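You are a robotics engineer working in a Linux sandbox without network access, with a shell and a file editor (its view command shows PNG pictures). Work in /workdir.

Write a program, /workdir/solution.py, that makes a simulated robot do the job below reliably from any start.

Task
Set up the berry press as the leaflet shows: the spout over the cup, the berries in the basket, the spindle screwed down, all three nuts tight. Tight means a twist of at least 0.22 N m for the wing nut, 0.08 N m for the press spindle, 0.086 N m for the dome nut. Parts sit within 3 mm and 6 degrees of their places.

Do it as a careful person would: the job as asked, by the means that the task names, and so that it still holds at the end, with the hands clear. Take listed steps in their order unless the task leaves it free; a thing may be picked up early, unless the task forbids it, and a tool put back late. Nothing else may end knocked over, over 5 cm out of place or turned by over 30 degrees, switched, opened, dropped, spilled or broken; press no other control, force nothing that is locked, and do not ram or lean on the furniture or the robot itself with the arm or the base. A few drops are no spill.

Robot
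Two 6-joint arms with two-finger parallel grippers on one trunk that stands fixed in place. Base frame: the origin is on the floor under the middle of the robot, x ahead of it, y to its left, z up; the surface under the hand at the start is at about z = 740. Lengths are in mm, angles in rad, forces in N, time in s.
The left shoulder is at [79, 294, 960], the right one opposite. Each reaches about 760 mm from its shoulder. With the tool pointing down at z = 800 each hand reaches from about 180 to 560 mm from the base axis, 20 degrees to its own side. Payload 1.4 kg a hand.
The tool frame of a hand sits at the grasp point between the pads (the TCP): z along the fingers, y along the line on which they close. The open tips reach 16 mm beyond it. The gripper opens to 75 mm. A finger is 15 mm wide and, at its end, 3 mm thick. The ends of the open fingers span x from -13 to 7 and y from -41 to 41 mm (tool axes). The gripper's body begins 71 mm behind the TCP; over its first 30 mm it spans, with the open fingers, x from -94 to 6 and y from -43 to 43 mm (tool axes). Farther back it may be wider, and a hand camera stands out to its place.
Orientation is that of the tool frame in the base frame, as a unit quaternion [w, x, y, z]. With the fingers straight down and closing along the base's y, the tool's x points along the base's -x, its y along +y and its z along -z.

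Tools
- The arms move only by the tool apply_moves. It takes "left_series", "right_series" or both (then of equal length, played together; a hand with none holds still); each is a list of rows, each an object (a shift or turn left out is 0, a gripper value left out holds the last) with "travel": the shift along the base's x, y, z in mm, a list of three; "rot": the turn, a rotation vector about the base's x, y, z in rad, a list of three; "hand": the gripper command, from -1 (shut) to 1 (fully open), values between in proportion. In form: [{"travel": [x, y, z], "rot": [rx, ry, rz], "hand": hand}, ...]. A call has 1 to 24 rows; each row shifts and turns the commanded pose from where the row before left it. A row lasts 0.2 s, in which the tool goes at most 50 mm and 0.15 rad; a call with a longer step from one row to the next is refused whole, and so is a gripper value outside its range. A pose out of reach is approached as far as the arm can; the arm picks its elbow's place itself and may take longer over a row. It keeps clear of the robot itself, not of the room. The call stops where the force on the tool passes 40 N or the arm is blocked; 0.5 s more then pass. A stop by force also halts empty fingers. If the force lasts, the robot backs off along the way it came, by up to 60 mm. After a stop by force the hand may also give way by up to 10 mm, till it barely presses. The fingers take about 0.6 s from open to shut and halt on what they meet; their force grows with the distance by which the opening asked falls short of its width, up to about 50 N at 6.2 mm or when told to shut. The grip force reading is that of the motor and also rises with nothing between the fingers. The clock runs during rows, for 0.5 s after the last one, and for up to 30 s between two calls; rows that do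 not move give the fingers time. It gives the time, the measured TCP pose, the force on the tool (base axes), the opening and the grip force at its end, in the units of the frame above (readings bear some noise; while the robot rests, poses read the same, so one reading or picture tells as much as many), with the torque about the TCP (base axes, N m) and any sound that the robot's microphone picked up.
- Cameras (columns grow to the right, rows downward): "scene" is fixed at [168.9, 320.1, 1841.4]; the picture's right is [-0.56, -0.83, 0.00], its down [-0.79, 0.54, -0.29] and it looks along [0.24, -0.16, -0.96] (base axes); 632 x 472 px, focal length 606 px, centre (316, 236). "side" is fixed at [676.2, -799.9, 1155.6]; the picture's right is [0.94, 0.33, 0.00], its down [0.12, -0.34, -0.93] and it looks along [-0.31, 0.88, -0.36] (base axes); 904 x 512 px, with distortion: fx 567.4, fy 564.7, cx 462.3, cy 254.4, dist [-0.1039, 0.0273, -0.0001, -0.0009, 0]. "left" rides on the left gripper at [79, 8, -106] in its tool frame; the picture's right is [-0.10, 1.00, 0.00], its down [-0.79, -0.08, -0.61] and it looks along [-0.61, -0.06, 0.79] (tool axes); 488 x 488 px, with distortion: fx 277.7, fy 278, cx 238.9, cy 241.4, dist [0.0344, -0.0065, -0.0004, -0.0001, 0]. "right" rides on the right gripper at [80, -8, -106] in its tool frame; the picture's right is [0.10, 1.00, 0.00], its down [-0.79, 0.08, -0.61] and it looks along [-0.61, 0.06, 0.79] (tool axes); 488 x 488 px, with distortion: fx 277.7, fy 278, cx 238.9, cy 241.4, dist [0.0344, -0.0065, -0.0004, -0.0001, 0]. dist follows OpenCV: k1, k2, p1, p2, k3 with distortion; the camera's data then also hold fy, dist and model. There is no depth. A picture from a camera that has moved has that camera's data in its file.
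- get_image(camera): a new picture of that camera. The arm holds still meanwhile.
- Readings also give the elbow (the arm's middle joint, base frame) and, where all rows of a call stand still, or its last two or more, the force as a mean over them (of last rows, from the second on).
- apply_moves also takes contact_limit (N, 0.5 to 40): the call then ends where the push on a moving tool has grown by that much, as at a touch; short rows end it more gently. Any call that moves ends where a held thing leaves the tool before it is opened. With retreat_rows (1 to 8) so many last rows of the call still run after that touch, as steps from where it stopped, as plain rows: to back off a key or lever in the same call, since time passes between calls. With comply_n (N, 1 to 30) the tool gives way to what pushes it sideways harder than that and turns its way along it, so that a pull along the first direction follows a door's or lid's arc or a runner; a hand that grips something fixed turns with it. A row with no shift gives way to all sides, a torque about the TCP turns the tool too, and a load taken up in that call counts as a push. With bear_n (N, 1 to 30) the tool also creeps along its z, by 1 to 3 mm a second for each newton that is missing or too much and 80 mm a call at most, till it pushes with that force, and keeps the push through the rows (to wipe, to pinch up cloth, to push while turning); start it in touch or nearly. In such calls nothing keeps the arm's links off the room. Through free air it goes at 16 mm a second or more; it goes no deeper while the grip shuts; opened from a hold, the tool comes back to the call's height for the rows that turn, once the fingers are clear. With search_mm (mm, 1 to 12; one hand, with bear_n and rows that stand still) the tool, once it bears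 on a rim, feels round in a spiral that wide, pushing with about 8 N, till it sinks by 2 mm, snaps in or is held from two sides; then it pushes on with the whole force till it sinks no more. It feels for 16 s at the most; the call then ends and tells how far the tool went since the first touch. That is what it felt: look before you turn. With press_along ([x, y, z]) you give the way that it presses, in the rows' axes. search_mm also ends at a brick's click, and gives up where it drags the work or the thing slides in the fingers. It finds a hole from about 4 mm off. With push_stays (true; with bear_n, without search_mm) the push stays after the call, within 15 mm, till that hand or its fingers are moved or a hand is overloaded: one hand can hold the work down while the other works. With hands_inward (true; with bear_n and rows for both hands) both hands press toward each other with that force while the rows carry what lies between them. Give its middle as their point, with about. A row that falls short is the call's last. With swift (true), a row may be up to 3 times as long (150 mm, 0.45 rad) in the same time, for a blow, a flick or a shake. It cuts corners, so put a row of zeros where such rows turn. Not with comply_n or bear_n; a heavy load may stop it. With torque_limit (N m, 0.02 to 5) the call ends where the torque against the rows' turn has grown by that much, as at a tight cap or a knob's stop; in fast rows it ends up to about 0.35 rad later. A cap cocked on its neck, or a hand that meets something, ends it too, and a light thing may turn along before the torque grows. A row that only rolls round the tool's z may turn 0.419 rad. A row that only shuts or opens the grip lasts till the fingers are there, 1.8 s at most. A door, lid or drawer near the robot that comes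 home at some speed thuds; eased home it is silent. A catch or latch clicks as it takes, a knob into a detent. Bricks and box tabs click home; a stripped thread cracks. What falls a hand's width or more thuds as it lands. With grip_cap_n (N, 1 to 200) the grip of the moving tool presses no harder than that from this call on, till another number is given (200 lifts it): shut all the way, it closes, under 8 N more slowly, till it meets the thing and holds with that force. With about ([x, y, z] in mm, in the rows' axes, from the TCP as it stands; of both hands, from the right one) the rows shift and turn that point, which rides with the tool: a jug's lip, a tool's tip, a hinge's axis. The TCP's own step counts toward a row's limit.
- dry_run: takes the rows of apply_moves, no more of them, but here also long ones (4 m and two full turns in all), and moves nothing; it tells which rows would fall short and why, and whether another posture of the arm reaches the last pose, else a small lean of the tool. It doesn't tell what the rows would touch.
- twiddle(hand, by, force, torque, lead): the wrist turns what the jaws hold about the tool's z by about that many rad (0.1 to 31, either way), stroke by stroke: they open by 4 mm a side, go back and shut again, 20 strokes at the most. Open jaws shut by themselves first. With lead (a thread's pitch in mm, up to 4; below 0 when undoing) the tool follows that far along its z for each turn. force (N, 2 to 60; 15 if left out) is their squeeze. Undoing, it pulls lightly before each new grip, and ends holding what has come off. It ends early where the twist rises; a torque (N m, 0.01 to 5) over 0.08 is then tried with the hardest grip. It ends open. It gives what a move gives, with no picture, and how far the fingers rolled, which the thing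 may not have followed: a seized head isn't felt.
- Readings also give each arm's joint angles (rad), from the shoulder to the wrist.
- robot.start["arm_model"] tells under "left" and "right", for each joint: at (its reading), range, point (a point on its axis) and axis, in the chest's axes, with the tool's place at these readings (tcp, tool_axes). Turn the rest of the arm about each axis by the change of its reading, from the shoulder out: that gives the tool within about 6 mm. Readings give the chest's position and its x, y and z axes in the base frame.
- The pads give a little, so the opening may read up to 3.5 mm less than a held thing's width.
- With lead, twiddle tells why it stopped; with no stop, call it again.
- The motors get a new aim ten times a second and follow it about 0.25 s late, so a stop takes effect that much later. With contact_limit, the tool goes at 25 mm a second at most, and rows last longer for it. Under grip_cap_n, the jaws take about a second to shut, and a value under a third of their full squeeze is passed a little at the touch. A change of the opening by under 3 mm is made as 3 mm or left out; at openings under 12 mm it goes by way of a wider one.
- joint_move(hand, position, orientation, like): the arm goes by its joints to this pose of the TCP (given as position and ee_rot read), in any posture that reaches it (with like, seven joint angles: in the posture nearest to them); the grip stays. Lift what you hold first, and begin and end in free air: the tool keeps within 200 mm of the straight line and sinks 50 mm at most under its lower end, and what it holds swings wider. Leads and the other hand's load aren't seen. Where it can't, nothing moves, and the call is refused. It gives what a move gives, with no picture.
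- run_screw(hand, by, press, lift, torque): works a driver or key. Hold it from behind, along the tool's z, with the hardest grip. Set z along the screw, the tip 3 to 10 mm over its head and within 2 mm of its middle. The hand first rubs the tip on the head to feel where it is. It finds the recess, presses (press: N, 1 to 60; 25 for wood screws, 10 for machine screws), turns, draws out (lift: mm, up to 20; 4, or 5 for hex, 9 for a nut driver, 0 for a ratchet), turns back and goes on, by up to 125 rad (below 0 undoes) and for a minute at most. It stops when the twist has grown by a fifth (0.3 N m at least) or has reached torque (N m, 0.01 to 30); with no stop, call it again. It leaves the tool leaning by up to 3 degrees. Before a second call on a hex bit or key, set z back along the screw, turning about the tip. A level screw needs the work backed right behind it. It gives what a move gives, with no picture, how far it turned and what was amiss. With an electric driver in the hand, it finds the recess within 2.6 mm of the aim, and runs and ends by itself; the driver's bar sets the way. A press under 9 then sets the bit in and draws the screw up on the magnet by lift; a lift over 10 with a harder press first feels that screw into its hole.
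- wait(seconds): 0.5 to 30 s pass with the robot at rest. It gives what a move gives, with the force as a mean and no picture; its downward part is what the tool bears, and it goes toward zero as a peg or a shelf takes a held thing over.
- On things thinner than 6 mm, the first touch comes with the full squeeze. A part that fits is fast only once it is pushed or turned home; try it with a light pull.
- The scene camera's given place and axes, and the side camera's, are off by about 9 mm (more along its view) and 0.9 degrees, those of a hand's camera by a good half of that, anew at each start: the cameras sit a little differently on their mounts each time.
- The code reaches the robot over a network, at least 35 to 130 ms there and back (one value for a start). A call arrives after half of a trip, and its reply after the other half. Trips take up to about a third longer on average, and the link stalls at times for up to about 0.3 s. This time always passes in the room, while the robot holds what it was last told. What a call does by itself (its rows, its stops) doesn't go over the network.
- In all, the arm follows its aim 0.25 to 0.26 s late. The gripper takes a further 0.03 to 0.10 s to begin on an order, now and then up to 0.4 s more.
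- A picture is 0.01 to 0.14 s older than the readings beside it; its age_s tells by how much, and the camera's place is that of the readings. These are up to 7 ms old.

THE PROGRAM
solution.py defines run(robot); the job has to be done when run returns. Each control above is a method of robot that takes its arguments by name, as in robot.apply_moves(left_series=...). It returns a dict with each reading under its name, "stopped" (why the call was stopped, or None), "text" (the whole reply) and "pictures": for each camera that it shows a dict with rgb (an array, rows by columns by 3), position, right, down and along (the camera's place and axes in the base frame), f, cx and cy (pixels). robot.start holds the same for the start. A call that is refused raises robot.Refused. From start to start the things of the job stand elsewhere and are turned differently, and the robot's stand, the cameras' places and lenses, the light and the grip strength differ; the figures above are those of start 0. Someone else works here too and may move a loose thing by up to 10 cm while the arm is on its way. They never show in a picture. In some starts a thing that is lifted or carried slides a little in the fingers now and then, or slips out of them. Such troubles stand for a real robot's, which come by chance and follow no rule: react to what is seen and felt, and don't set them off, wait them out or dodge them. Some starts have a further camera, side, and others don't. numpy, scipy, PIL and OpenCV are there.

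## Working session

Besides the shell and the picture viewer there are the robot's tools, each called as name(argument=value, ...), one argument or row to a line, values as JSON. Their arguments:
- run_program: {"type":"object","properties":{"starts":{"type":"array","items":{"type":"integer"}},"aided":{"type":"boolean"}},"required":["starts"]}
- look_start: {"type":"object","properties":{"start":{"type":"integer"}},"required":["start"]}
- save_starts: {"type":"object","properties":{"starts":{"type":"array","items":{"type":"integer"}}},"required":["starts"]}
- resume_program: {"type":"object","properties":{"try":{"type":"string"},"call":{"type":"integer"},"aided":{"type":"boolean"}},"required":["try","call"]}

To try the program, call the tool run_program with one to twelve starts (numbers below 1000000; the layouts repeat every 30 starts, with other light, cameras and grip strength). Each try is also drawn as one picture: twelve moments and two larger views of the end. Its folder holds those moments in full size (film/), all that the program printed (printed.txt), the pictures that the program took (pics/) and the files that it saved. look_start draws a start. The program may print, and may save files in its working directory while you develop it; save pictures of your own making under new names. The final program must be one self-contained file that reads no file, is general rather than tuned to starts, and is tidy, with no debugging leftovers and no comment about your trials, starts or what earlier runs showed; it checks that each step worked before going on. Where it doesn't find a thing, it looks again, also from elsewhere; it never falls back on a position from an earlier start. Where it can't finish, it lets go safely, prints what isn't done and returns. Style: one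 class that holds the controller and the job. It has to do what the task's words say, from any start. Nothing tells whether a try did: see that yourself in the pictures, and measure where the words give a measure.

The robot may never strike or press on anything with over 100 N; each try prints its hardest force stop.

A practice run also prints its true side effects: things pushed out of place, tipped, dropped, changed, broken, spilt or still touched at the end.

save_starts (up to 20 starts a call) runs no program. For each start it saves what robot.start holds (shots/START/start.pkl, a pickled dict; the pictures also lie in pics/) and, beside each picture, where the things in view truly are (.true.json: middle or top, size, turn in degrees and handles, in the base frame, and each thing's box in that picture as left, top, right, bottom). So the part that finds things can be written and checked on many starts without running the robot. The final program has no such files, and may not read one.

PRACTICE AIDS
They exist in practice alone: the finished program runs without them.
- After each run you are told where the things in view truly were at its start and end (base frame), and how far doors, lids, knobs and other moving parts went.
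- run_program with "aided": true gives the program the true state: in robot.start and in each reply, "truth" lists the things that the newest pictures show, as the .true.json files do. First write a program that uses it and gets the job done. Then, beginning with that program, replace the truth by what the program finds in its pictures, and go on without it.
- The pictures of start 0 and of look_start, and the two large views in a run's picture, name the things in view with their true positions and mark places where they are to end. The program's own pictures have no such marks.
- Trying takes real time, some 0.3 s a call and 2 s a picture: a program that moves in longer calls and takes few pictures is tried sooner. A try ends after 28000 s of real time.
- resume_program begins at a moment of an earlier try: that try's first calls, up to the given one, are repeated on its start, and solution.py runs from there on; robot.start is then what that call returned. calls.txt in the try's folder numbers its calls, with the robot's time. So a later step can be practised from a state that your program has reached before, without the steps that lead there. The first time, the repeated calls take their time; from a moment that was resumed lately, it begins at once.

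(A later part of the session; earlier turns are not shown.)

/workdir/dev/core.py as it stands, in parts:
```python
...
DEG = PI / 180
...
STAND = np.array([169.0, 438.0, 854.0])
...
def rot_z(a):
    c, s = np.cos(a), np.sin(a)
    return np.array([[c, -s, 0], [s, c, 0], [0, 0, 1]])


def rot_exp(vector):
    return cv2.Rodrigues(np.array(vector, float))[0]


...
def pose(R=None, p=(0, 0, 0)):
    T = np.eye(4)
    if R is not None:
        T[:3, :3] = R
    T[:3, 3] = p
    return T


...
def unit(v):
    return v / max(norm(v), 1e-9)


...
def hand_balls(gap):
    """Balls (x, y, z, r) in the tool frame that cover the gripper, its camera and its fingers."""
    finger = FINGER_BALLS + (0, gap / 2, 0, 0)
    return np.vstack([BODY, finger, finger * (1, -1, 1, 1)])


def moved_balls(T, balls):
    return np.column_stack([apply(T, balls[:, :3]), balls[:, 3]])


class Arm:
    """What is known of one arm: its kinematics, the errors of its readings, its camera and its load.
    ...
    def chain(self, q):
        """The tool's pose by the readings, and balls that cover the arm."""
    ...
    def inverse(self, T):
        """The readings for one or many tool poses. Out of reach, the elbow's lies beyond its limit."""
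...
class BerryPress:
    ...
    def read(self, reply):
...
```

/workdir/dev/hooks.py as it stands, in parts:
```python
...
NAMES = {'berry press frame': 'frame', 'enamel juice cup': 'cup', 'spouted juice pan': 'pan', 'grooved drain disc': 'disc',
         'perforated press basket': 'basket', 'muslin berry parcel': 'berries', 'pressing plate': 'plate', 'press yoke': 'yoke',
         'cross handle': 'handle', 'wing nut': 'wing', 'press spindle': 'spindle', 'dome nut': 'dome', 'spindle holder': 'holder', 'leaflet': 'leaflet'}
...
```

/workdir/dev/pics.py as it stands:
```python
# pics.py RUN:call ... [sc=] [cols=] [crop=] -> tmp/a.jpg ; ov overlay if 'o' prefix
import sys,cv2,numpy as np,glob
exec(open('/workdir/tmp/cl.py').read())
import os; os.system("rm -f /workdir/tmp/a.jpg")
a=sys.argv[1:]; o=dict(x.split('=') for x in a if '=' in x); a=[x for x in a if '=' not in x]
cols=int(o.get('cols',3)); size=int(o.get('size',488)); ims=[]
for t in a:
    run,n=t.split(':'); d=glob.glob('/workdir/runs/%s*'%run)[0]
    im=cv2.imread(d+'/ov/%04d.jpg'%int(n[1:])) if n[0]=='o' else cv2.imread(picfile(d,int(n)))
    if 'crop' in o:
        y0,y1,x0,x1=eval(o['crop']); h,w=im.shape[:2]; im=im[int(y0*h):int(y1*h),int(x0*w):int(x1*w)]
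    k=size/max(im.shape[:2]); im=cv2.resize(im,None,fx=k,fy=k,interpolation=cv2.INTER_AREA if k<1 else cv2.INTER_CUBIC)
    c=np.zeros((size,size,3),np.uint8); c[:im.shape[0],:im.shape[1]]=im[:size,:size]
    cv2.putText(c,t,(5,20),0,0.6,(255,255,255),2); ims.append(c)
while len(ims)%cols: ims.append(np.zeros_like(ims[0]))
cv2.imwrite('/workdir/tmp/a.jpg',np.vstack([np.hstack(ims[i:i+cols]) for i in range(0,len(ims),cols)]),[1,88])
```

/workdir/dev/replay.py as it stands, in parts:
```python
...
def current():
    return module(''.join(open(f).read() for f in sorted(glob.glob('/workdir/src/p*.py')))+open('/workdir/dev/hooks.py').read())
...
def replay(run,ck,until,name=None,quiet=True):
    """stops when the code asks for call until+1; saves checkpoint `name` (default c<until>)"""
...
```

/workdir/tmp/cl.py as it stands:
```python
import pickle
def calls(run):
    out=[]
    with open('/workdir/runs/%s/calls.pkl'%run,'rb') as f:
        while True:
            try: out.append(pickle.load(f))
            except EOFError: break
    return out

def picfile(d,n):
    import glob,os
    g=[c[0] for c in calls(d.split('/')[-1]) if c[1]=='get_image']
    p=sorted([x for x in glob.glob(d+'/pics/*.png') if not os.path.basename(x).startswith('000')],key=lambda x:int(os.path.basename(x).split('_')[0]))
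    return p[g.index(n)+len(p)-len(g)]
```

```bash
cd /workdir && sed -n 458,530p runs/052_start128/out.txt | cut -c1-220; python3 dev/pics.py 052_start128:o401 052_start128:o446 052_start128:o448 052_start128:o470 size=600 cols=2
```

```text
   no relay 0
   relay 1 2 22.864289619863303
PLAN spindle left [ 410.  -217.   746.5] lean 48 48 [ 1.01  0.95  1.45 -0.06  1.92  0.35] 834.0
   pinpoint [(6.5, array([-0.92,  2.96,  0.02])), (4.5, array([-1.14,  3.15,  0.02])), (-3.0, array([ 6.55, 17.31,  2.62]))]
   see 0401 spindle share 0.60 chi 0.1 [-0.2   0.17 -0.62  0.05  0.07  0.04] 
   land [ 0.12  0.31 -1.52]
   at grasp [-0.12 -0.31  1.52 -0.07  0.12 -0.16]
   gap 0.0 [ 0.28  0.09  2.42  0.05 -0.02 -0.21] [-1.8 -0.2  0.7]
Trouble: the fingers missed the spindle
   find frame 2.2 frame same [408.3   84.94]
   find leaflet 3.2 leaflet same [824.23 256.83]
   find handle 1.0 handle same [ 540.59 -446.57]
   find holder 1.1 holder same [ 540.91 -177.87]
   find dome 1.1 dome same [ 338.93 -295.69]
   find spindle 1.2 spindle  [550.57 -19.88]
LOOK right [329.4  -71.06 975.95] 874.0 {'spindle': np.float64(1.2)}
   find holder 5.2 holder same [ 543.04 -158.3 ]
   see 0414 holder share 0.87 chi 0.4 [-0.47  0.26 -0.85  0.05  0.08 -0.07] 
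   find spindle 4.2 spindle same [549.29  -1.09]
   see 0414 spindle share 0.48 chi 0.6 [-1.83 18.67 -0.22 -0.01  0.02  1.13] 
   no relay 0
   no relay 0
   relay 3 2 19.339401273658968
PLAN spindle right [ 458.5  -242.04  746.5 ] lean 25 25 [0.29 0.5  2.08 0.12 1.72 0.23] 874.0
   pinpoint [(4.9, array([ 2.81, -1.74, -0.05])), (2.8, array([ 2.51, -2.07, -0.05])), (-2.1, array([-17.56,  -1.25,   2.9 ]))]
   see 0416 spindle share 0.53 chi 0.2 [-0.27 -0.15  0.71  0.05 -0.12  0.12] 
   land [ 0.87 -1.07 -0.5 ]
   at grasp [-0.87  1.07  0.5  -0.06 -0.26  0.29]
   gap 11.0 [-1.07  1.85  1.48 -0.01 -0.38  0.43] [1.  0.7 0.1]
   !! call 420 apply_moves stopped: stopped in row 5 (right hand): the held thing left the tool; the commanded pose is now the measured one
Trouble: the right arm was stopped: stopped in row 5 (right hand): the held thing left the tool; the commanded pose is now the measured one
LOST spindle [548.15  -5.79 806.98]
   find frame 2.4 frame same [408.8   84.76]
   find leaflet 3.2 leaflet same [824.22 256.81]
   find handle 1.0 handle same [ 540.59 -446.56]
   find holder 1.1 holder same [ 540.85 -177.91]
   find dome 1.1 dome same [ 338.87 -295.73]
   find spindle 0.5 spindle  [547.12 -57.39]
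LOOK right [ 407.83 -164.64 1000.58] 922.2 {'spindle': np.float64(0.5)}
   find frame 0.6 frame same [408.32 103.37]
   see 0435 frame share 0.78 chi 0.6 [-1.4  -0.26 -0.34 -0.04  0.07  0.16] 
   find holder 5.2 holder same [ 543.49 -156.66]
   see 0435 holder share 0.78 chi 0.7 [ 0.54  1.53 -0.41  0.15 -0.06 -0.09] 
   find spindle 4.8 spindle same [550.76 -34.99]
   see 0435 spindle share 0.48 chi 0.0 [-0.1  -0.32 -0.21 -0.01  0.04 -0.21] 
   relay 1 2 17.584043144727083
PLAN spindle left last lean 30 -52 [ 0.92  0.67  1.42  1.32  2.43 -1.21] 922.2
   pinpoint [(4.0, array([ 5.3 , -0.58,  0.05])), (2.1, array([-1.53, -0.55,  0.06])), (-5.0, array([17.51,  7.54, -3.04]))]
   see 0439 spindle share 0.54 chi 0.7 [-6.34  0.59  0.78 -0.06 -0.11  0.89] 
   touch [-0.18  0.    0.15]
   at grasp [-0.06  0.31  0.    0.17  0.18 -0.13]
   gap 24.8 [ 0.83  0.61  1.28  0.03  0.04 -0.04] [ 1.  -1.   0.3]
   vantage 172 172 [0. 0. 0.]
   see 0445 frame share 0.72 chi 6.2 [ 1.63  2.94  1.44  0.29  0.03 -0.05] 
   see 0446 frame share 0.74 chi 4.3 [ 1.15  2.27  1.11  0.18  0.07 -0.02] 
   see 0446 spindle share 0.51 chi 0.0 [ 0.01 -0.18 -0.16 -0.69  0.53 -0.  ] ERR [ 0.67 -0.29  1.47] tilt 2
   see 0446 spindle share 0.70 chi 0.0 [ 0.14  0.41 -0.24  0.28 -0.38 -0.  ] ERR [ 4.96  6.56 -6.33] tilt 2
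   SLID [ 11.35  16.71  -6.08  15.11 -10.58  -0.  ]
   line up [  1.89   1.53  12.89 -14.94  10.52   0.16]
   see 0448 frame share 0.75 chi 6.3 [ 1.7   3.13  1.35  0.28 -0.06  0.16] 
   see 0448 spindle share 0.70 chi 0.0 [-0.06  0.12 -0.1   0.17  0.05  0.  ] ERR [ 4.06  4.98 -8.19] tilt 19
   see 0448 spindle share 0.70 chi 0.0 [-0.13  0.07  0.38  0.12  0.06 -0.  ] ERR [  4.     4.96 -10.12] tilt 19
   line up [ 0.28  0.65 -0.87 -0.09  0.21  0.38]
   work in 0 0 [-0.33 -0.39 26.77] [-3.52 -3.64 17.46 -0.79  1.53 -0.04] entry 32.2 [0.5 0.  0.6]
   see 0451 frame share 0.72 chi 1.8 [ 0.24  0.35  1.1   0.06  0.07 -0.04] 
   see 0451 spindle share 0.65 chi 0.0 [-0.11 -0.14 -0.08 -0.34  0.14 -0.  ] ERR [ 2.82  4.26 -8.79] tilt 21
   see 0451 spindle share 0.67 chi 0.0 [-0.27 -0.41 -0.03 -0.56  0.23 -0.  ] ERR [ 2.72  4.13 -9.95] tilt 21
   seen [-2.63 -1.61 17.62 -1.11  1.5   0.14]
   pull 19.5 4.47
   work in 0 0 [ 0.29 -0.09 25.14] [-2.4  -2.06 17.13 -0.28  1.41  0.21] entry 32.2 [-2.7  3.9 -1.3]
   see 0458 frame share 0.71 chi 3.0 [0.72 1.97 1.02 0.24 0.05 0.03] 
   see 0458 spindle share 0.60 chi 0.0 [-0.09 -0.11 -0.09 -0.39  0.12  0.  ] ERR [ 2.64  5.28 -9.2 ] tilt 21
   see 0458 spindle share 0.62 chi 0.0 [-0.19 -0.16  0.07 -0.29  0.12 -0.  ] ERR [  2.54   5.17 -11.45] tilt 21
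```

View /workdir/tmp/a.jpg

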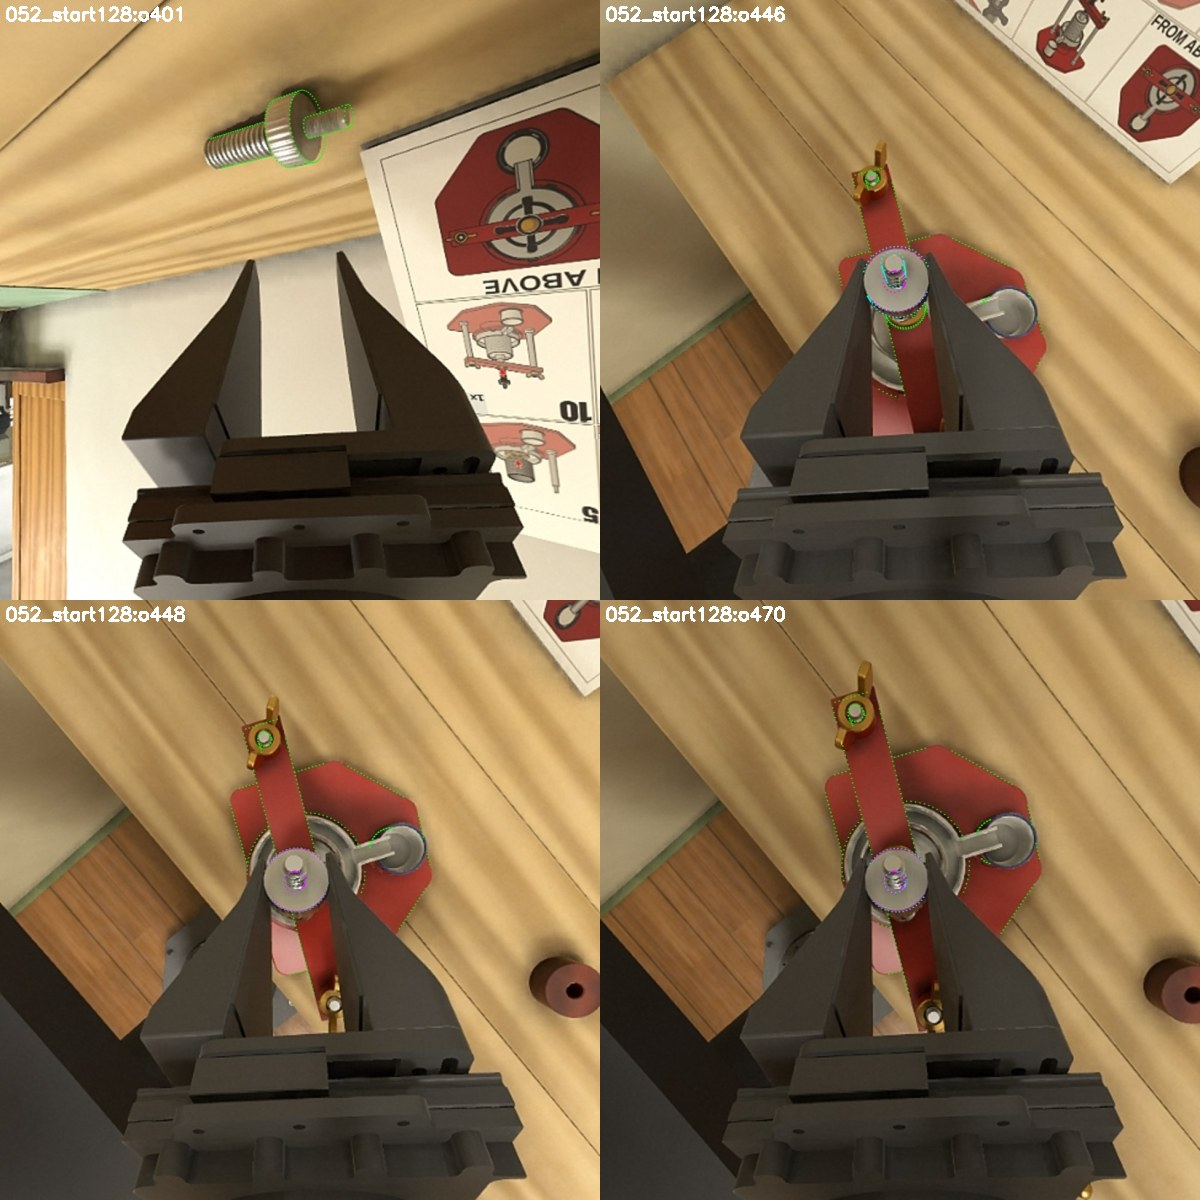

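```bash
cd /workdir && cat > tmp/t90.py <<'E'
import glob,re
for run in sorted(glob.glob('/workdir/runs/04[89]*')+glob.glob('/workdir/runs/05*')):
    try: L=open(run+'/out.txt').read().split('\n')
    except: continue
    for i,l in enumerate(L):
        if 'SLID' in l:
            s=[x for x in L[max(0,i-5):i] if x.startswith('   see') and 'frame' not in x][-2:]
            f=lambda x: re.sub(r' +',' ',re.sub(r'chi.*?\]','',x))[9:]
            print(run[-12:],re.sub(r' +',' ',l),'|',' | '.join(f(x) for x in s))
E
python3 tmp/t90.py | cut -c1-230
```

```text
048_start100  SLID [-2.79 -0.51 5.26 0.04 0.13 -0. ] |  berries share 0.54 ERR [ 6.77 1.07 -2.46] tilt 1 |  berries share 0.73 ERR [2.04 0.91 0.83] tilt 1
/048_start85  SLID [-2.36 4.01 -9.06 5.1 3.05 0.07] |  yoke share 0.52 ERR [-0.33 0.08 0.8 ] tilt 0 |  yoke share 0.69 ERR [-1.66 2.56 -7.88] tilt 0
/048_start86  SLID [ 3.47 -0.12 3.4 -0.67 10.39 0.03] |  cup share 0.41 ERR [ 4.78 -0.09 -2.72] tilt 10 |  cup share 0.65 ERR [ 9.71 -0.49 -1.08] tilt 10
/048_start86  SLID [ 4.85 -0.13 7.9 -0.28 1.47 0. ] |  cup share 0.19 ERR [15.21 -0.48 -4.73] tilt 20 |  cup share 0.51 ERR [20.41 -0.53 2.76] tilt 20
/048_start86  SLID [-3.31 -0.07 -5.99 0.15 1.25 0.02] |  cup share 0.24 ERR [17.67 -0.29 4.74] tilt 7 |  cup share 0.72 ERR [14.78 -0.59 -0.07] tilt 7
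/048_start86  SLID [ 3.85 0.89 7.69 -0.02 -0.59 0. ] |  cup share 0.33 ERR [-1.25 0.03 -2.45] tilt 0 |  cup share 0.52 ERR [-1.48 -0.09 3.94] tilt 0
/048_start91  SLID [-1.02 -0.32 5. 0.5 0.54 0. ] |  berries share 0.45 ERR [ 6.31 1.34 -2.76] tilt 1 |  berries share 0.66 ERR [ 3.13 0.41 -0.18] tilt 1
/048_start91  SLID [-1.84 1.18 1.37 3.15 5.08 0.31] |  yoke share 0.41 ERR [-0.06 0.31 -1.08] tilt 7 |  yoke share 0.70 ERR [-2.57 1.57 0. ] tilt 7
/048_start97  SLID [-4.85 4.58 3.88 2.95 4.72 -0.06] |  cup share 0.43 ERR [ 0.1 -2.48 0.73] tilt 7 |  cup share 0.60 ERR [-1.7 0.98 4.01] tilt 7
/048_start97  SLID [-2.11 6.6 6. 4.14 2.24 -0.03] |  cup share 0.39 ERR [ 1.04 -5.64 -1.58] tilt 6 |  cup share 0.56 ERR [-0.91 1.47 3.27] tilt 6
049_start102  SLID [ 7.31 5.23 0.65 -0.32 -0.43 -0. ] |  plate share 0.26 ERR [-4.07 -2.23 -0.47] tilt 1 |  plate share 0.61 ERR [ 1.64 1.28 -0.13] tilt 1
049_start104  SLID [-4.4 1.61 1.62 2.5 2.24 0.06] |  cup share 0.63 ERR [1.79 0.67 0.48] tilt 4 |  cup share 0.85 ERR [1.15 0.64 1.35] tilt 4
049_start106  SLID [-1.39 1.72 -4.71 7.03 5.5 -0.1 ] |  yoke share 0.23 ERR [3.22 3.56 6.2 ] tilt 8 |  yoke share 0.66 ERR [2.82 3.55 1.31] tilt 8
049_start108  SLID [-0.08 0.28 1.08 -1.28 -0.97 0.04] |  pan share 0.47 ERR [ 2.49 -0.5 -2.07] tilt 2 |  pan share 0.67 ERR [ 2.23 -0.57 -0.76] tilt 2
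049_start108  SLID [-0.67 -0.71 -1.78 -0.93 0.68 -0.49] |  yoke share 0.48 ERR [24.43 2.76 0.09] tilt 1 |  yoke share 0.74 ERR [24.59 2.57 -0.96] tilt 1
049_start108  SLID [ 0.45 0.37 -0.34 -0.37 3.89 0.12] |  yoke share 0.43 ERR [35.71 21.41 23.24] tilt 3 |  yoke share 0.68 ERR [35.57 21.33 22.69] tilt 3
049_start108  SLID [ 0.33 0.28 -0.12 0.01 3.21 0.19] |  yoke share 0.37 ERR [36.8 19.96 21.96] tilt 3 |  yoke share 0.75 ERR [37.43 20.25 22.24] tilt 3
049_start108  SLID [-5.15 -0.89 1.6 -1.25 5.9 0.4 ] |  yoke share 0.13 ERR [39.1 21.46 23.5 ] tilt 7 |  yoke share 0.82 ERR [34.49 20.79 25.01] tilt 7
049_start108  SLID [-2.31 -0.64 -1.63 -1.9 12.61 -0.41] |  yoke share 0.33 ERR [42.47 16.65 20.2 ] tilt 13 |  yoke share 0.79 ERR [41.78 16.13 18.47] tilt 13
049_start108  SLID [-0.41 -0.16 -0.01 -2.2 2.44 0.07] |  yoke share 0.46 ERR [44.36 12.02 31.17] tilt 4 |  yoke share 0.75 ERR [46.24 12.86 31.22] tilt 4
049_start110  SLID [-1.56 0.01 -5.99 0.01 0.43 -0. ] |  basket share 0.44 ERR [-0.14 -0.05 3.05] tilt 0 |  basket share 0.73 ERR [ 1.03 -0.2 -0.56] tilt 0
049_start110  SLID [-0.3 0.68 -2.78 0.19 0.21 -0.08] |  yoke share 0.53 ERR [ 6.12 -8.73 11.94] tilt 0 |  yoke share 0.75 ERR [ 6.1 -10.01 10.46] tilt 0
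049_start110  SLID [ 0.54 -0.61 -0.01 -2.47 -2.03 -0.14] |  yoke share 0.49 ERR [ 6.72 -12.28 8.46] tilt 1 |  yoke share 0.75 ERR [ 6.12 -11.87 8.92] tilt 1
049_start113  SLID [ -1.75 -1.19 -4.46 -13.82 10.22 -0.19] |  spindle share 0.26 ERR [-4.91 -3.44 3.39] tilt 88 |  spindle share 0.43 ERR [-5.79 -4.76 2.41] tilt 88
050_start114  SLID [ 5.37 -2.06 -7.59 0.27 -1.54 0. ] |  disc share 0.44 ERR [-5.19 0.45 3.38] tilt 0 |  disc share 0.70 ERR [ 3.12 -1.95 -3.88] tilt 0
050_start114  SLID [ 4.45 -3.09 -6.02 -0.4 0.32 0. ] |  plate share 0.33 ERR [-3.77 3.66 6.48] tilt 1 |  plate share 0.68 ERR [ 0.73 -0.81 0.79] tilt 1
050_start114  SLID [ 1.22 -3.14 -5.07 -0.02 -0.43 -0.14] |  yoke share 0.52 ERR [-4.68 6.74 5.11] tilt 1 |  yoke share 0.79 ERR [-3.66 1.11 0.35] tilt 1
050_start114  SLID [-2.5 0.84 -6.02 -1.04 -0.14 0.22] |  handle share 0.30 ERR [2.02 0.64 6.09] tilt 0 |  handle share 0.65 ERR [-0.99 1.02 0.25] tilt 0
050_start114  SLID [ 6.77 0.63 -4.77 1.68 -11.36 0.08] |  dome share 0.51 ERR [-4.28 -0.26 5.07] tilt 1 |  dome share 0.70 ERR [ 0.68 0.24 -0.05] tilt 1
050_start116  SLID [ 0.52 -0.22 6.8 -0.39 -5.96 -0. ] |  cup share 0.51 ERR [ 4.15 0.4 -3.2 ] tilt 6 |  cup share 0.77 ERR [0.9 0.47 1.8 ] tilt 6
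050_start116  SLID [-5.42 -0.46 2.2 -0.65 5.62 -0.06] |  cup share 0.55 ERR [ 1.07 -1.1 -0.15] tilt 5 |  cup share 0.76 ERR [-1.18 -0.91 2.47] tilt 5
050_start116  SLID [-0.12 -2.55 -0.45 -2.09 -1.28 -0.01] |  pan share 0.39 ERR [0.58 0.44 0.22] tilt 1 |  pan share 0.57 ERR [ 1.03 -1.41 -0.9 ] tilt 1
050_start118  SLID [ 2.71 3.63 -5.66 1.07 -0.81 -0. ] |  spindle share 0.51 ERR [-0.77 -1.88 5.22] tilt 1 |  spindle share 0.76 ERR [1.23 0.85 0.17] tilt 1
050_start119  SLID [ 19.46 3.23 3.51 6.06 -23.7 -0.37] |  spindle share 0.21 ERR [-2.19 -0.76 0.99] tilt 90 |  spindle share 0.43 ERR [15.69 1.31 -0.34] tilt 90
050_start119  SLID [ 1.46 -0.54 -2.12 -0.24 0.6 -0. ] |  spindle share 0.25 ERR [-0.42 -0.2 2.07] tilt 2 |  spindle share 0.57 ERR [ 1.27 -0.43 0.09] tilt 2
050_start121  SLID [-3.44 2.88 5.63 0.36 -0.33 0. ] |  basket share 0.38 ERR [ 6.82 -4.26 -3.96] tilt 1 |  basket share 0.58 ERR [ 0.74 -0.49 -0.39] tilt 1
050_start123  SLID [ 4. 0.73 -0.12 -1.94 -1.27 -0.02] |  pan share 0.50 ERR [ 1.32 -0.48 -1.73] tilt 1 |  pan share 0.68 ERR [ 3.31 -0.56 -2.17] tilt 1
050_start123  SLID [-0.83 0.33 -3.58 -3.36 7.93 -0.06] |  spindle share 0.33 ERR [-0.42 -3.36 0.65] tilt 85 |  spindle share 0.48 ERR [-0.86 -3.4 0.44] tilt 85
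050_start124  SLID [ -5.93 -14.02 -0.75 -19.95 8.41 0.09] |  spindle share 0.31 ERR [ 1.94 -2.44 0.7 ] tilt 5 |  spindle share 0.45 ERR [ 0.75 -3.47 -2.4 ] tilt 5
050_start124  SLID [ 4.09 15.22 6.12 19.49 -5.72 0.06] |  spindle share 0.44 ERR [-1.4 1.39 -3. ] tilt 19 |  spindle share 0.64 ERR [-0.34 4.8 0.83] tilt 19
050_start125  SLID [ 3.02 2.13 0.4 -1.17 -2.1 -0.03] |  pan share 0.39 ERR [ 0.61 0.51 -1.72] tilt 1 |  pan share 0.56 ERR [ 1.67 0.73 -1.34] tilt 1
052_start126  SLID [ 0.4 -12.02 0.57 0.57 -1.57 0. ] |  cup share 0.56 ERR [ 0.86 -2.22 -2.53] tilt 1 |  cup share 0.81 ERR [ 0.79 -14.53 -1.54] tilt 1
052_start126  SLID [-0.1 2.42 5.71 4.38 -1.82 -0.1 ] |  cup share 0.38 ERR [ 1.86 -14.71 -2.31] tilt 6 |  cup share 0.64 ERR [ 1.13 -13.68 3.73] tilt 6
052_start126  SLID [-8.21 8.25 -3.72 2.22 4.16 -0.22] |  cup share 0.18 ERR [ 9.73 -15.83 6.55] tilt 6 |  cup share 0.58 ERR [ 2.48 -8.14 2.24] tilt 6
052_start127  SLID [ 1.57 0.99 -3.04 -1.16 -0.3 -0.02] |  spindle share 0.49 ERR [ 0.08 -2.02 3.26] tilt 2 |  spindle share 0.72 ERR [1.62 1.07 1.01] tilt 2
052_start128  SLID [ 0.85 1.21 0.62 0.06 -2.19 0.05] |  pan share 0.47 ERR [ 0.45 0.68 -1.33] tilt 2 |  pan share 0.65 ERR [ 0.6 0.81 -0.45] tilt 2
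052_start128  SLID [ 11.35 16.71 -6.08 15.11 -10.58 -0. ] |  spindle share 0.51 ERR [ 0.67 -0.29 1.47] tilt 2 |  spindle share 0.70 ERR [ 4.96 6.56 -6.33] tilt 2
052_start128  SLID [-1.95 -2.78 -6.13 -2.74 1.61 0.03] |  spindle share 0.51 ERR [ 3.56 5.95 -4.17] tilt 20 |  spindle share 0.70 ERR [ 2.51 4.48 -10.3 ] tilt 20
052_start130  SLID [-3.81 1.12 7.94 0.78 -0.5 0. ] |  cup share 0.55 ERR [ 5.55 -0.55 -3.98] tilt 1 |  cup share 0.82 ERR [0.02 0.66 1.73] tilt 1
052_start130  SLID [ 6.51 0.72 -7.65 0.21 -0.31 0. ] |  disc share 0.28 ERR [-5.36 -1.15 5.63] tilt 1 |  disc share 0.67 ERR [ 2.91 0.43 -1.64] tilt 1
052_start130  SLID [-2.36 -0.55 7.13 0.72 -0.79 -0. ] |  berries share 0.33 ERR [ 5.03 1.27 -6.73] tilt 1 |  berries share 0.61 ERR [1.7 0.24 0.2 ] tilt 1
052_start131  SLID [-4.59 -2.18 -4.39 -0.1 2.3 -0.02] |  pan share 0.35 ERR [ 2.05 -3.44 1.65] tilt 2 |  pan share 0.54 ERR [ 1.42 -4.61 -2.03] tilt 2
052_start131  SLID [ 1.44 7.06 -5.2 -1.57 0.68 0.02] |  dome share 0.39 ERR [-2.64 -3.26 3.13] tilt 2 |  dome share 0.78 ERR [-0.39 6.61 -1.33] tilt 2
052_start132  SLID [ 3.71 0.96 -2.93 0.28 0.23 -0. ] |  spindle share 0.45 ERR [-2.14 -0.06 4.25] tilt 2 |  spindle share 0.70 ERR [1.93 0.53 1.41] tilt 2
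052_start133  SLID [ 5.85 5.57 0.06 -0.2 0.03 -0. ] |  plate share 0.30 ERR [-7.63 -6.71 -0.26] tilt 2 |  plate share 0.53 ERR [1.1 1.75 0.44] tilt 2
052_start133  SLID [ 0.42 0.55 1.1 2.05 -1.27 -0.13] |  yoke share 0.51 ERR [1.9 3.18 3.8 ] tilt 0 |  yoke share 0.69 ERR [0.96 0.66 4.52] tilt 0
052_start134  SLID [-0.36 2.61 -7.61 2.03 0.17 -0. ] |  basket share 0.30 ERR [-0.24 -3.43 8.72] tilt 1 |  basket share 0.71 ERR [ 0.08 -1.11 0.17] tilt 1
052_start134  SLID [ 3.32 0.69 -2.11 0.35 -1.35 0. ] |  spindle share 0.37 ERR [-2.24 -0.23 1.75] tilt 0 |  spindle share 0.60 ERR [0.24 0.59 0.23] tilt 0
052_start145  SLID [ 4.59 0.57 -3.17 -0.11 -0.89 0. ] |  plate share 0.40 ERR [-4.9 -0.61 2.14] tilt 1 |  plate share 0.63 ERR [ 3.21 0.61 -0.22] tilt 1
052_start145  SLID [ 2.21 -7.24 -17.28 -12.12 -0.95 0.07] |  spindle share 0.28 ERR [-1.71 0.71 3.36] tilt 81 |  spindle share 0.44 ERR [ 0.53 -5.41 -7.01] tilt 81
052_start145  SLID [ 5.95 -1.01 -2.19 -0.51 -2.48 0.01] |  spindle share 0.50 ERR [-1.51 0.69 1.99] tilt 2 |  spindle share 0.79 ERR [0.98 0.16 0.15] tilt 2
052_start155  SLID [ 1.79 1.35 0.42 -0.82 -1.91 0.02] |  pan share 0.45 ERR [ 0.45 0.54 -1.25] tilt 1 |  pan share 0.65 ERR [ 1.14 0.73 -0.7 ] tilt 1
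```

```bash
cd /workdir && cat tmp/t85.py; timeout 500 python3 tmp/t85.py 2>&1 | cut -c1-200 | tail -70
```

```text
__name__='x'
exec(open('/workdir/dev/ends.py').read())
for d in sorted(glob.glob('/workdir/runs/052*')):
    txt=open(d+'/out.txt').read()
    C=calls(d.split('/')[-1]); ck={l[11:].split('_done')[0]:int(l.split(' call ')[1].split()[0]) for l in txt.split('\n') if l.startswith('CHECKPOINT') and '_done' in l}
    s=''
    for k,n in ck.items():
        R=[r for r in (rel(c[3]['truth']) for c in C if c[0]<=n and c[3].get('truth')) if 'pan' in r]
        if R: s+='%s %+.0f '%(k[:3],R[-1]['pan'][1])
    print(d[-3:],s,[l.split()[-1] for l in txt.split('\n') if 'SEAT pan' in l])
126 pan +0 dis +1 bas +1 ber +1 pla +1 yok +0 win +0 win +0 spi +0 han +0 dom +0  ['0.32]']
127 pan +1 dis +1 bas +1 ber +1 pla +1 yok +1 win +1 win +1 spi +1 han +1 dom +1  ['0.06]']
128 pan +2 dis +2 bas +2 ber +2 pla +2 yok +3 win +3 win +3 spi +3 han +3 dom +3  ['2.37]']
129 pan +2 dis +2 bas +2 ber +2 pla +2 yok +2 win +2 win +2 spi +2 han +2 dom +2  ['2.17]']
130 pan +2 dis +2 bas +2 ber +2 pla +2 yok +2 win +2 win +2 spi +2 han +2 dom +2  ['1.51]']
131 pan +0 dis -1 bas +0 ber +0 pla +0 yok -1 win -1 win -1 spi -1 han -1 dom -1  ['-8.01]', '-7.57]', '0.05]']
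132 pan +0 dis +4 bas +4 ber +4 pla +4 yok +4 win +4 win +4 spi +4 han +4 dom +4  ['-0.48]']
133 pan +0 dis +0 bas +0 ber +0 pla +0 yok +0 win +0 win +0 spi +0 han +0 dom +0  ['-0.68]']
134 pan -1 dis -1 bas -1 ber -1 pla -1 yok -2 win -2 win -2 spi -2 han -2 dom -2  ['-1.85]']
144 pan +0 dis +0 bas +0 ber +0 pla +0 yok +1 win +1 win +1 spi +1 han +1 dom +1  ['0.45]']
145 pan +0 dis +0 bas +0 ber +0 pla +0 yok +0 win +0 win +0 spi +0 han +0 dom +0  ['0.19]']
155 pan +0 dis +0  ['0.66]']
```

```bash
cd /workdir && sed -n 262,275p runs/052_start145/out.txt | cut -c1-330; sed -n 553,562p runs/052_start145/out.txt | cut -c1-330; grep -n -B6 "out of reach" runs/052_start155/out.txt | cut -c1-330 | head -30
```

```text
   see 0208 pan share 0.75 chi 0.0 [ 0.74 -0.85  0.13  0.01  0.08  0.34] ERR [ 0.04 -0.47  0.42] tilt 0
   SEAT pan [-1.13 -0.07  0.13  0.08  0.    0.19]
CHECKPOINT pan_done call 208 t 441.0
cpu 152
PLAN disc left last lean 15 15 [0.31 0.4  2.04 0.58 1.75 0.7 ] 441.0
   pinpoint [(7.5, array([0.55, 3.26, 0.  ])), (5.5, array([0.48, 3.16, 0.  ]))]
   see 0211 disc share 0.70 chi 0.3 [-0.41 -0.43 -0.45 -0.03  0.09 -0.04] 
   SHORT ["left hand out of reach, approached as far as the arm can: row 11 (row 11: the arm would meet the robot's body; short by 5.0 mm and 0.0 rad)"]
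Trouble: the left arm was stopped: out of reach
PLAN disc left last lean 15 15 [0.31 0.4  2.04 0.58 1.75 0.7 ] 457.4
   pinpoint [(6.3, array([0.63, 0.22, 0.  ])), (4.2, array([0.65, 0.18, 0.  ]))]
   see 0222 disc share 0.61 chi 0.4 [-0.45  0.09 -0.47  0.    0.13 -0.12] 
   touch [-0.48  0.15  0.7 ]
   at grasp [ 1.01 -0.42  0.    0.02 -0.07  0.14]
   no relay 0
   relay 1 2 22.07034745706549
   relay 1 2 21.246139262189146
PLAN spindle right [227.96 108.5  746.5 ] lean 40 40 [ 1.13  0.55  2.16 -0.3   1.62  0.04] 993.4
   pinpoint [(1.1, array([-1.72,  4.71,  0.03])), (-3.2, array([-1.38,  4.68,  0.07]))]
   see 0521 spindle share 0.58 chi 0.9 [-1.37  0.73  0.46 -0.33  0.13 -1.38] 
   SHORT ["right hand out of reach, approached as far as the arm can: row 6 (row 6: the arm would meet the robot's body; short by 11.0 mm and 0.0 rad)"]
Trouble: the right arm was stopped: out of reach
   no relay 0
   relay 3 2 22.26087100652706
209-   find disc 0.1 None  [ 386.12 -108.54]
210-   find spindle 4.7 spindle same [218.31  13.37]
211-   see 0113 spindle share 0.52 chi 1.8 [ 2.28 -1.81  0.77 -0.21 -0.19  0.26] 
212-PLAN disc left last lean -0 -0 [ 0.46  0.88  1.24  1.04  1.57 -0.31] 259.0
213-   pinpoint [(5.1, array([-1.36, -1.05,  0.  ])), (-2.5, array([1.02, 4.45, 0.  ]))]
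214-   see 0115 disc share 0.53 chi 0.0 [ 0.08 -0.02  0.01 -0.    0.    0.  ] 
215:   SHORT ["left hand out of reach, approached as far as the arm can: row 11 (row 11: the arm would meet the robot's body; short by 4.0 mm and 0.0 rad)"]
216:Trouble: the left arm was stopped: out of reach
```

```bash
cd /workdir && cat > tmp/t91.py <<'E'
exec(open('/workdir/dev/replay.py').read())
M=current(); globals().update({k:v for k,v in M.items() if k not in ('Fake','Refused','__name__')})
arms={'left':Arm('left',slice(0,10)),'right':Arm('right',slice(10,20))}
for d in sorted(glob.glob('/workdir/runs/05[02]*')+glob.glob('/workdir/runs/049*')):
    try: C=calls(d.split('/')[-1])
    except Exception: continue
    for n,k,kw,r in C:
        if "robot's body" in r.get('text',''):
            a=arms['left' if 'left_series' in kw else 'right']
            w,*v=unit(np.array(r[a.name+'_ee_rot'],float)); T=pose(rot_exp(2*np.arctan2(norm(v),w)*unit(np.array(v))),r[a.name+'_position'])
            hb=hand_balls(r[a.name+'_finger_gap']); b=np.vstack([moved_balls(T,hb),a.chain(a.inverse(T))[1]])
            be=np.abs(b[:,:3])-STAND; s=norm(np.maximum(be,0),axis=1)+np.minimum(be.max(1),0)-b[:,3]
            i=s.argmin(); print(d[-12:],n,T[:3,3],'min',s[i].round(1),'ball',hb[i] if i<len(hb) else 'arm%d'%(i-len(hb)),b[i,:3],[l[-60:] for l in r['text'].split('\n') if "robot's body" in l])
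E
python3 tmp/t91.py
```

```text
049_start104 391 [247.4 320.4 899.4] min 65.4 ball [ 4.6 39.5 13.   2.4] [228.6  355.4  886.28] [" would meet the robot's body; short by 8.0 mm and 0.087 rad)"]
049_start104 394 [248.  320.3 898.3] min 65.0 ball [ 4.6 39.5 13.   2.4] [229.05 355.02 884.68] ["m would meet the robot's body; short by 8.0 mm and 0.07 rad)"]
049_start104 397 [253.2 324.8 905.8] min 74.1 ball [ 4.6 39.5 13.   2.4] [236.25 359.87 890.54] ["would meet the robot's body; short by 15.0 mm and 0.122 rad)"]
049_start104 422 [233.5 308.7 903. ] min 56.5 ball [ 4.6 39.5 13.   2.4] [214.83 344.15 890.95] [" would meet the robot's body; short by 8.0 mm and 0.175 rad)"]
049_start104 425 [233.7 307.9 903.1] min 56.7 ball [ 4.6 39.5 13.   2.4] [215.21 343.38 890.87] ["m would meet the robot's body; short by 6.0 mm and 0.07 rad)"]
049_start104 428 [233.7 307.6 903. ] min 56.7 ball [ 4.6 39.5 13.   2.4] [215.32 343.09 890.64] ["m would meet the robot's body; short by 6.0 mm and 0.07 rad)"]
052_start145 212 [258.4 445.2 762. ] min -0.8 ball [  87.   12. -114.   10.] [177.13 375.68 858.28] ["rm would meet the robot's body; short by 5.0 mm and 0.0 rad)"]
052_start145 522 [200.7 143.  793.3] min 5.1 ball [-42.47  27.35 -42.    10.5 ] [184.61 118.35 852.03] ["m would meet the robot's body; short by 11.0 mm and 0.0 rad)"]
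052_start155 116 [206.6  73.7 758.2] min 3.8 ball [ -1.  -58.2 -61.    8. ] [180.78  20.77 818.54] ["rm would meet the robot's body; short by 4.0 mm and 0.0 rad)"]
```

```bash
cd /workdir && cat > tmp/t92.py <<'E'
__name__='x'
exec(open('/workdir/dev/ends.py').read())
for d in sorted(glob.glob('/workdir/runs/05[02]*')):
    txt=open(d+'/out.txt').read()
    if 'plate_done' not in txt: continue
    C=calls(d.split('/')[-1]); ck={l[11:].split('_done')[0]:int(l.split(' call ')[1].split()[0]) for l in txt.split('\n') if l.startswith('CHECKPOINT') and '_done' in l}
    s=''
    for upto in (ck['berries'],10**6):
        best=None
        for c in C:
            T={NAMES.get(t['name']):t for t in c[3].get('truth') or []}
            if c[0]<=upto and 'berries' in T and 'basket' in T: best=T
        b,k=best['berries'],best['basket']; o=np.array(b['centre'])-k['centre']
        s+=' | off %s r %.1f own %s tilt %s size %s'%(o.round(1),norm(o[:2]),(rot_z(-b['yaw']*DEG)@o)[:2].round(1),b['tilt'],b['size'])
    print(d[-3:],s)
print(b,k)
E
python3 tmp/t92.py; tail -30 runs/052_start133/printed.txt | cut -c1-250; ls runs/052_start133
```

```text
114  | off [ 3.  2. -3.] r 3.6 own [-3.4 -1.2] tilt 0 size [48.0, 47.0, 42.0] | off [ 2. -3. -2.] r 3.6 own [-2.3 -2.7] tilt 14 size [48.0, 47.0, 42.0]
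116  | off [ 0.  0. -3.] r 0.0 own [0. 0.] tilt 0 size [48.0, 47.0, 42.0] | off [-1.  1. -3.] r 1.4 own [-0.1 -1.4] tilt 0 size [48.0, 47.0, 42.0]
117  | off [ 0.  3. -3.] r 3.0 own [ 1.  -2.8] tilt 0 size [48.0, 47.0, 42.0] | off [-1.  3. -3.] r 3.2 own [ 1.5 -2.8] tilt 0 size [48.0, 47.0, 42.0]
118  | off [-2. -1. -3.] r 2.2 own [ 1.6 -1.5] tilt 0 size [48.0, 47.0, 42.0] | off [-2.  1. -3.] r 2.2 own [ 0.7 -2.1] tilt 0 size [48.0, 47.0, 42.0]
119  | off [-1.  2. -3.] r 2.2 own [-2.2 -0.3] tilt 0 size [48.0, 47.0, 42.0] | off [-1.  1. -3.] r 1.4 own [-1.3 -0.6] tilt 0 size [48.0, 47.0, 42.0]
120  | off [-2.  1. -3.] r 2.2 own [ 1.4 -1.7] tilt 0 size [48.0, 47.0, 42.0] | off [-2.  0. -3.] r 2.0 own [ 1.3 -1.5] tilt 0 size [48.0, 47.0, 42.0]
121  | off [-2. -1. -3.] r 2.2 own [-0.7 -2.1] tilt 0 size [48.0, 47.0, 42.0] | off [-3. -1. -3.] r 3.2 own [-1.5 -2.8] tilt 0 size [48.0, 47.0, 42.0]
122  | off [ 0.  3. -3.] r 3.0 own [-2.4 -1.8] tilt 0 size [48.0, 47.0, 42.0] | off [ 0.  3. -3.] r 3.0 own [-2.4 -1.8] tilt 0 size [48.0, 47.0, 42.0]
123  | off [-1.  1. -3.] r 1.4 own [-0.3 -1.4] tilt 0 size [48.0, 47.0, 42.0] | off [-1.  2. -3.] r 2.2 own [-1.2 -1.9] tilt 0 size [48.0, 47.0, 42.0]
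124  | off [-2.  0. -3.] r 2.0 own [ 0.7 -1.9] tilt 0 size [48.0, 47.0, 42.0] | off [-2. -1. -3.] r 2.2 own [-0.2 -2.2] tilt 0 size [48.0, 47.0, 42.0]
125  | off [-2.  2. -3.] r 2.8 own [-0.6 -2.8] tilt 0 size [48.0, 47.0, 42.0] | off [-2.  3. -3.] r 3.6 own [-1.  -3.5] tilt 0 size [48.0, 47.0, 42.0]
126  | off [-2.  1. -3.] r 2.2 own [ 1.7 -1.5] tilt 0 size [48.0, 47.0, 42.0] | off [-3.  1. -3.] r 3.2 own [ 2.8 -1.4] tilt 0 size [48.0, 47.0, 42.0]
127  | off [-1.  2. -3.] r 2.2 own [-0.3 -2.2] tilt 0 size [48.0, 47.0, 42.0] | off [-2.  1. -3.] r 2.2 own [ 0.2 -2.2] tilt 0 size [48.0, 47.0, 42.0]
128  | off [ 1.  3. -3.] r 3.2 own [-1.7 -2.6] tilt 0 size [48.0, 47.0, 42.0] | off [-1.  3. -3.] r 3.2 own [-2.  -2.4] tilt 0 size [48.0, 47.0, 42.0]
129  | off [ 2.  3. -3.] r 3.6 own [-3.  -1.9] tilt 0 size [48.0, 47.0, 42.0] | off [ 2.  1. -3.] r 2.2 own [-1.3 -1.8] tilt 0 size [48.0, 47.0, 42.0]
130  | off [-2. -1. -3.] r 2.2 own [0.9 2.1] tilt 0 size [48.0, 47.0, 42.0] | off [-2. -1. -3.] r 2.2 own [0.9 2.1] tilt 0 size [48.0, 47.0, 42.0]
131  | off [-3.  2. -3.] r 3.6 own [-3.5 -1. ] tilt 0 size [48.0, 47.0, 42.0] | off [-3.  0. -3.] r 3.0 own [-3.  -0.1] tilt 0 size [48.0, 47.0, 42.0]
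132  | off [-2.  0. -3.] r 2.0 own [ 0.3 -2. ] tilt 0 size [48.0, 47.0, 42.0] | off [-2. -1. -3.] r 2.2 own [ 1.3 -1.8] tilt 0 size [48.0, 47.0, 42.0]
133  | off [-3.  3. -3.] r 4.2 own [-1.4 -4. ] tilt 0 size [48.0, 47.0, 42.0] | off [-2.  3. -3.] r 3.6 own [-0.5 -3.6] tilt 0 size [48.0, 47.0, 42.0]
134  | off [-3.  0. -3.] r 3.0 own [ 3.  -0.1] tilt 0 size [48.0, 47.0, 42.0] | off [-4. -1. -3.] r 4.1 own [ 3.3 -2.5] tilt 0 size [48.0, 47.0, 42.0]
144  | off [-2.  2. -3.] r 2.8 own [ 1.5 -2.4] tilt 0 size [48.0, 47.0, 42.0] | off [ 1.  3. -3.] r 3.2 own [ 2.3 -2.2] tilt 0 size [48.0, 47.0, 42.0]
145  | off [-2. -1. -3.] r 2.2 own [ 2.2 -0.4] tilt 0 size [48.0, 47.0, 42.0] | off [-1.  1. -3.] r 1.4 own [ 0.2 -1.4] tilt 0 size [48.0, 47.0, 42.0]
{'name': 'muslin berry parcel', 'centre': [365.0, 202.0, 827.0], 'size': [48.0, 47.0, 42.0], 'yaw': -144.0, 'tilt': 0, 'foot_top_z': [806.0, 848.0]} {'name': 'perforated press basket', 'centre': [366.0, 201.0, 830.0], 'size': [60.0, 60.0, 68.0], 'yaw': 170.0, 'tilt': 0, 'foot_top_z': [796.0, 864.0]}
calls.pkl
calls.txt
ck
film
film.png
fits
out.txt
ov
pics
printed.txt
solution.py
```

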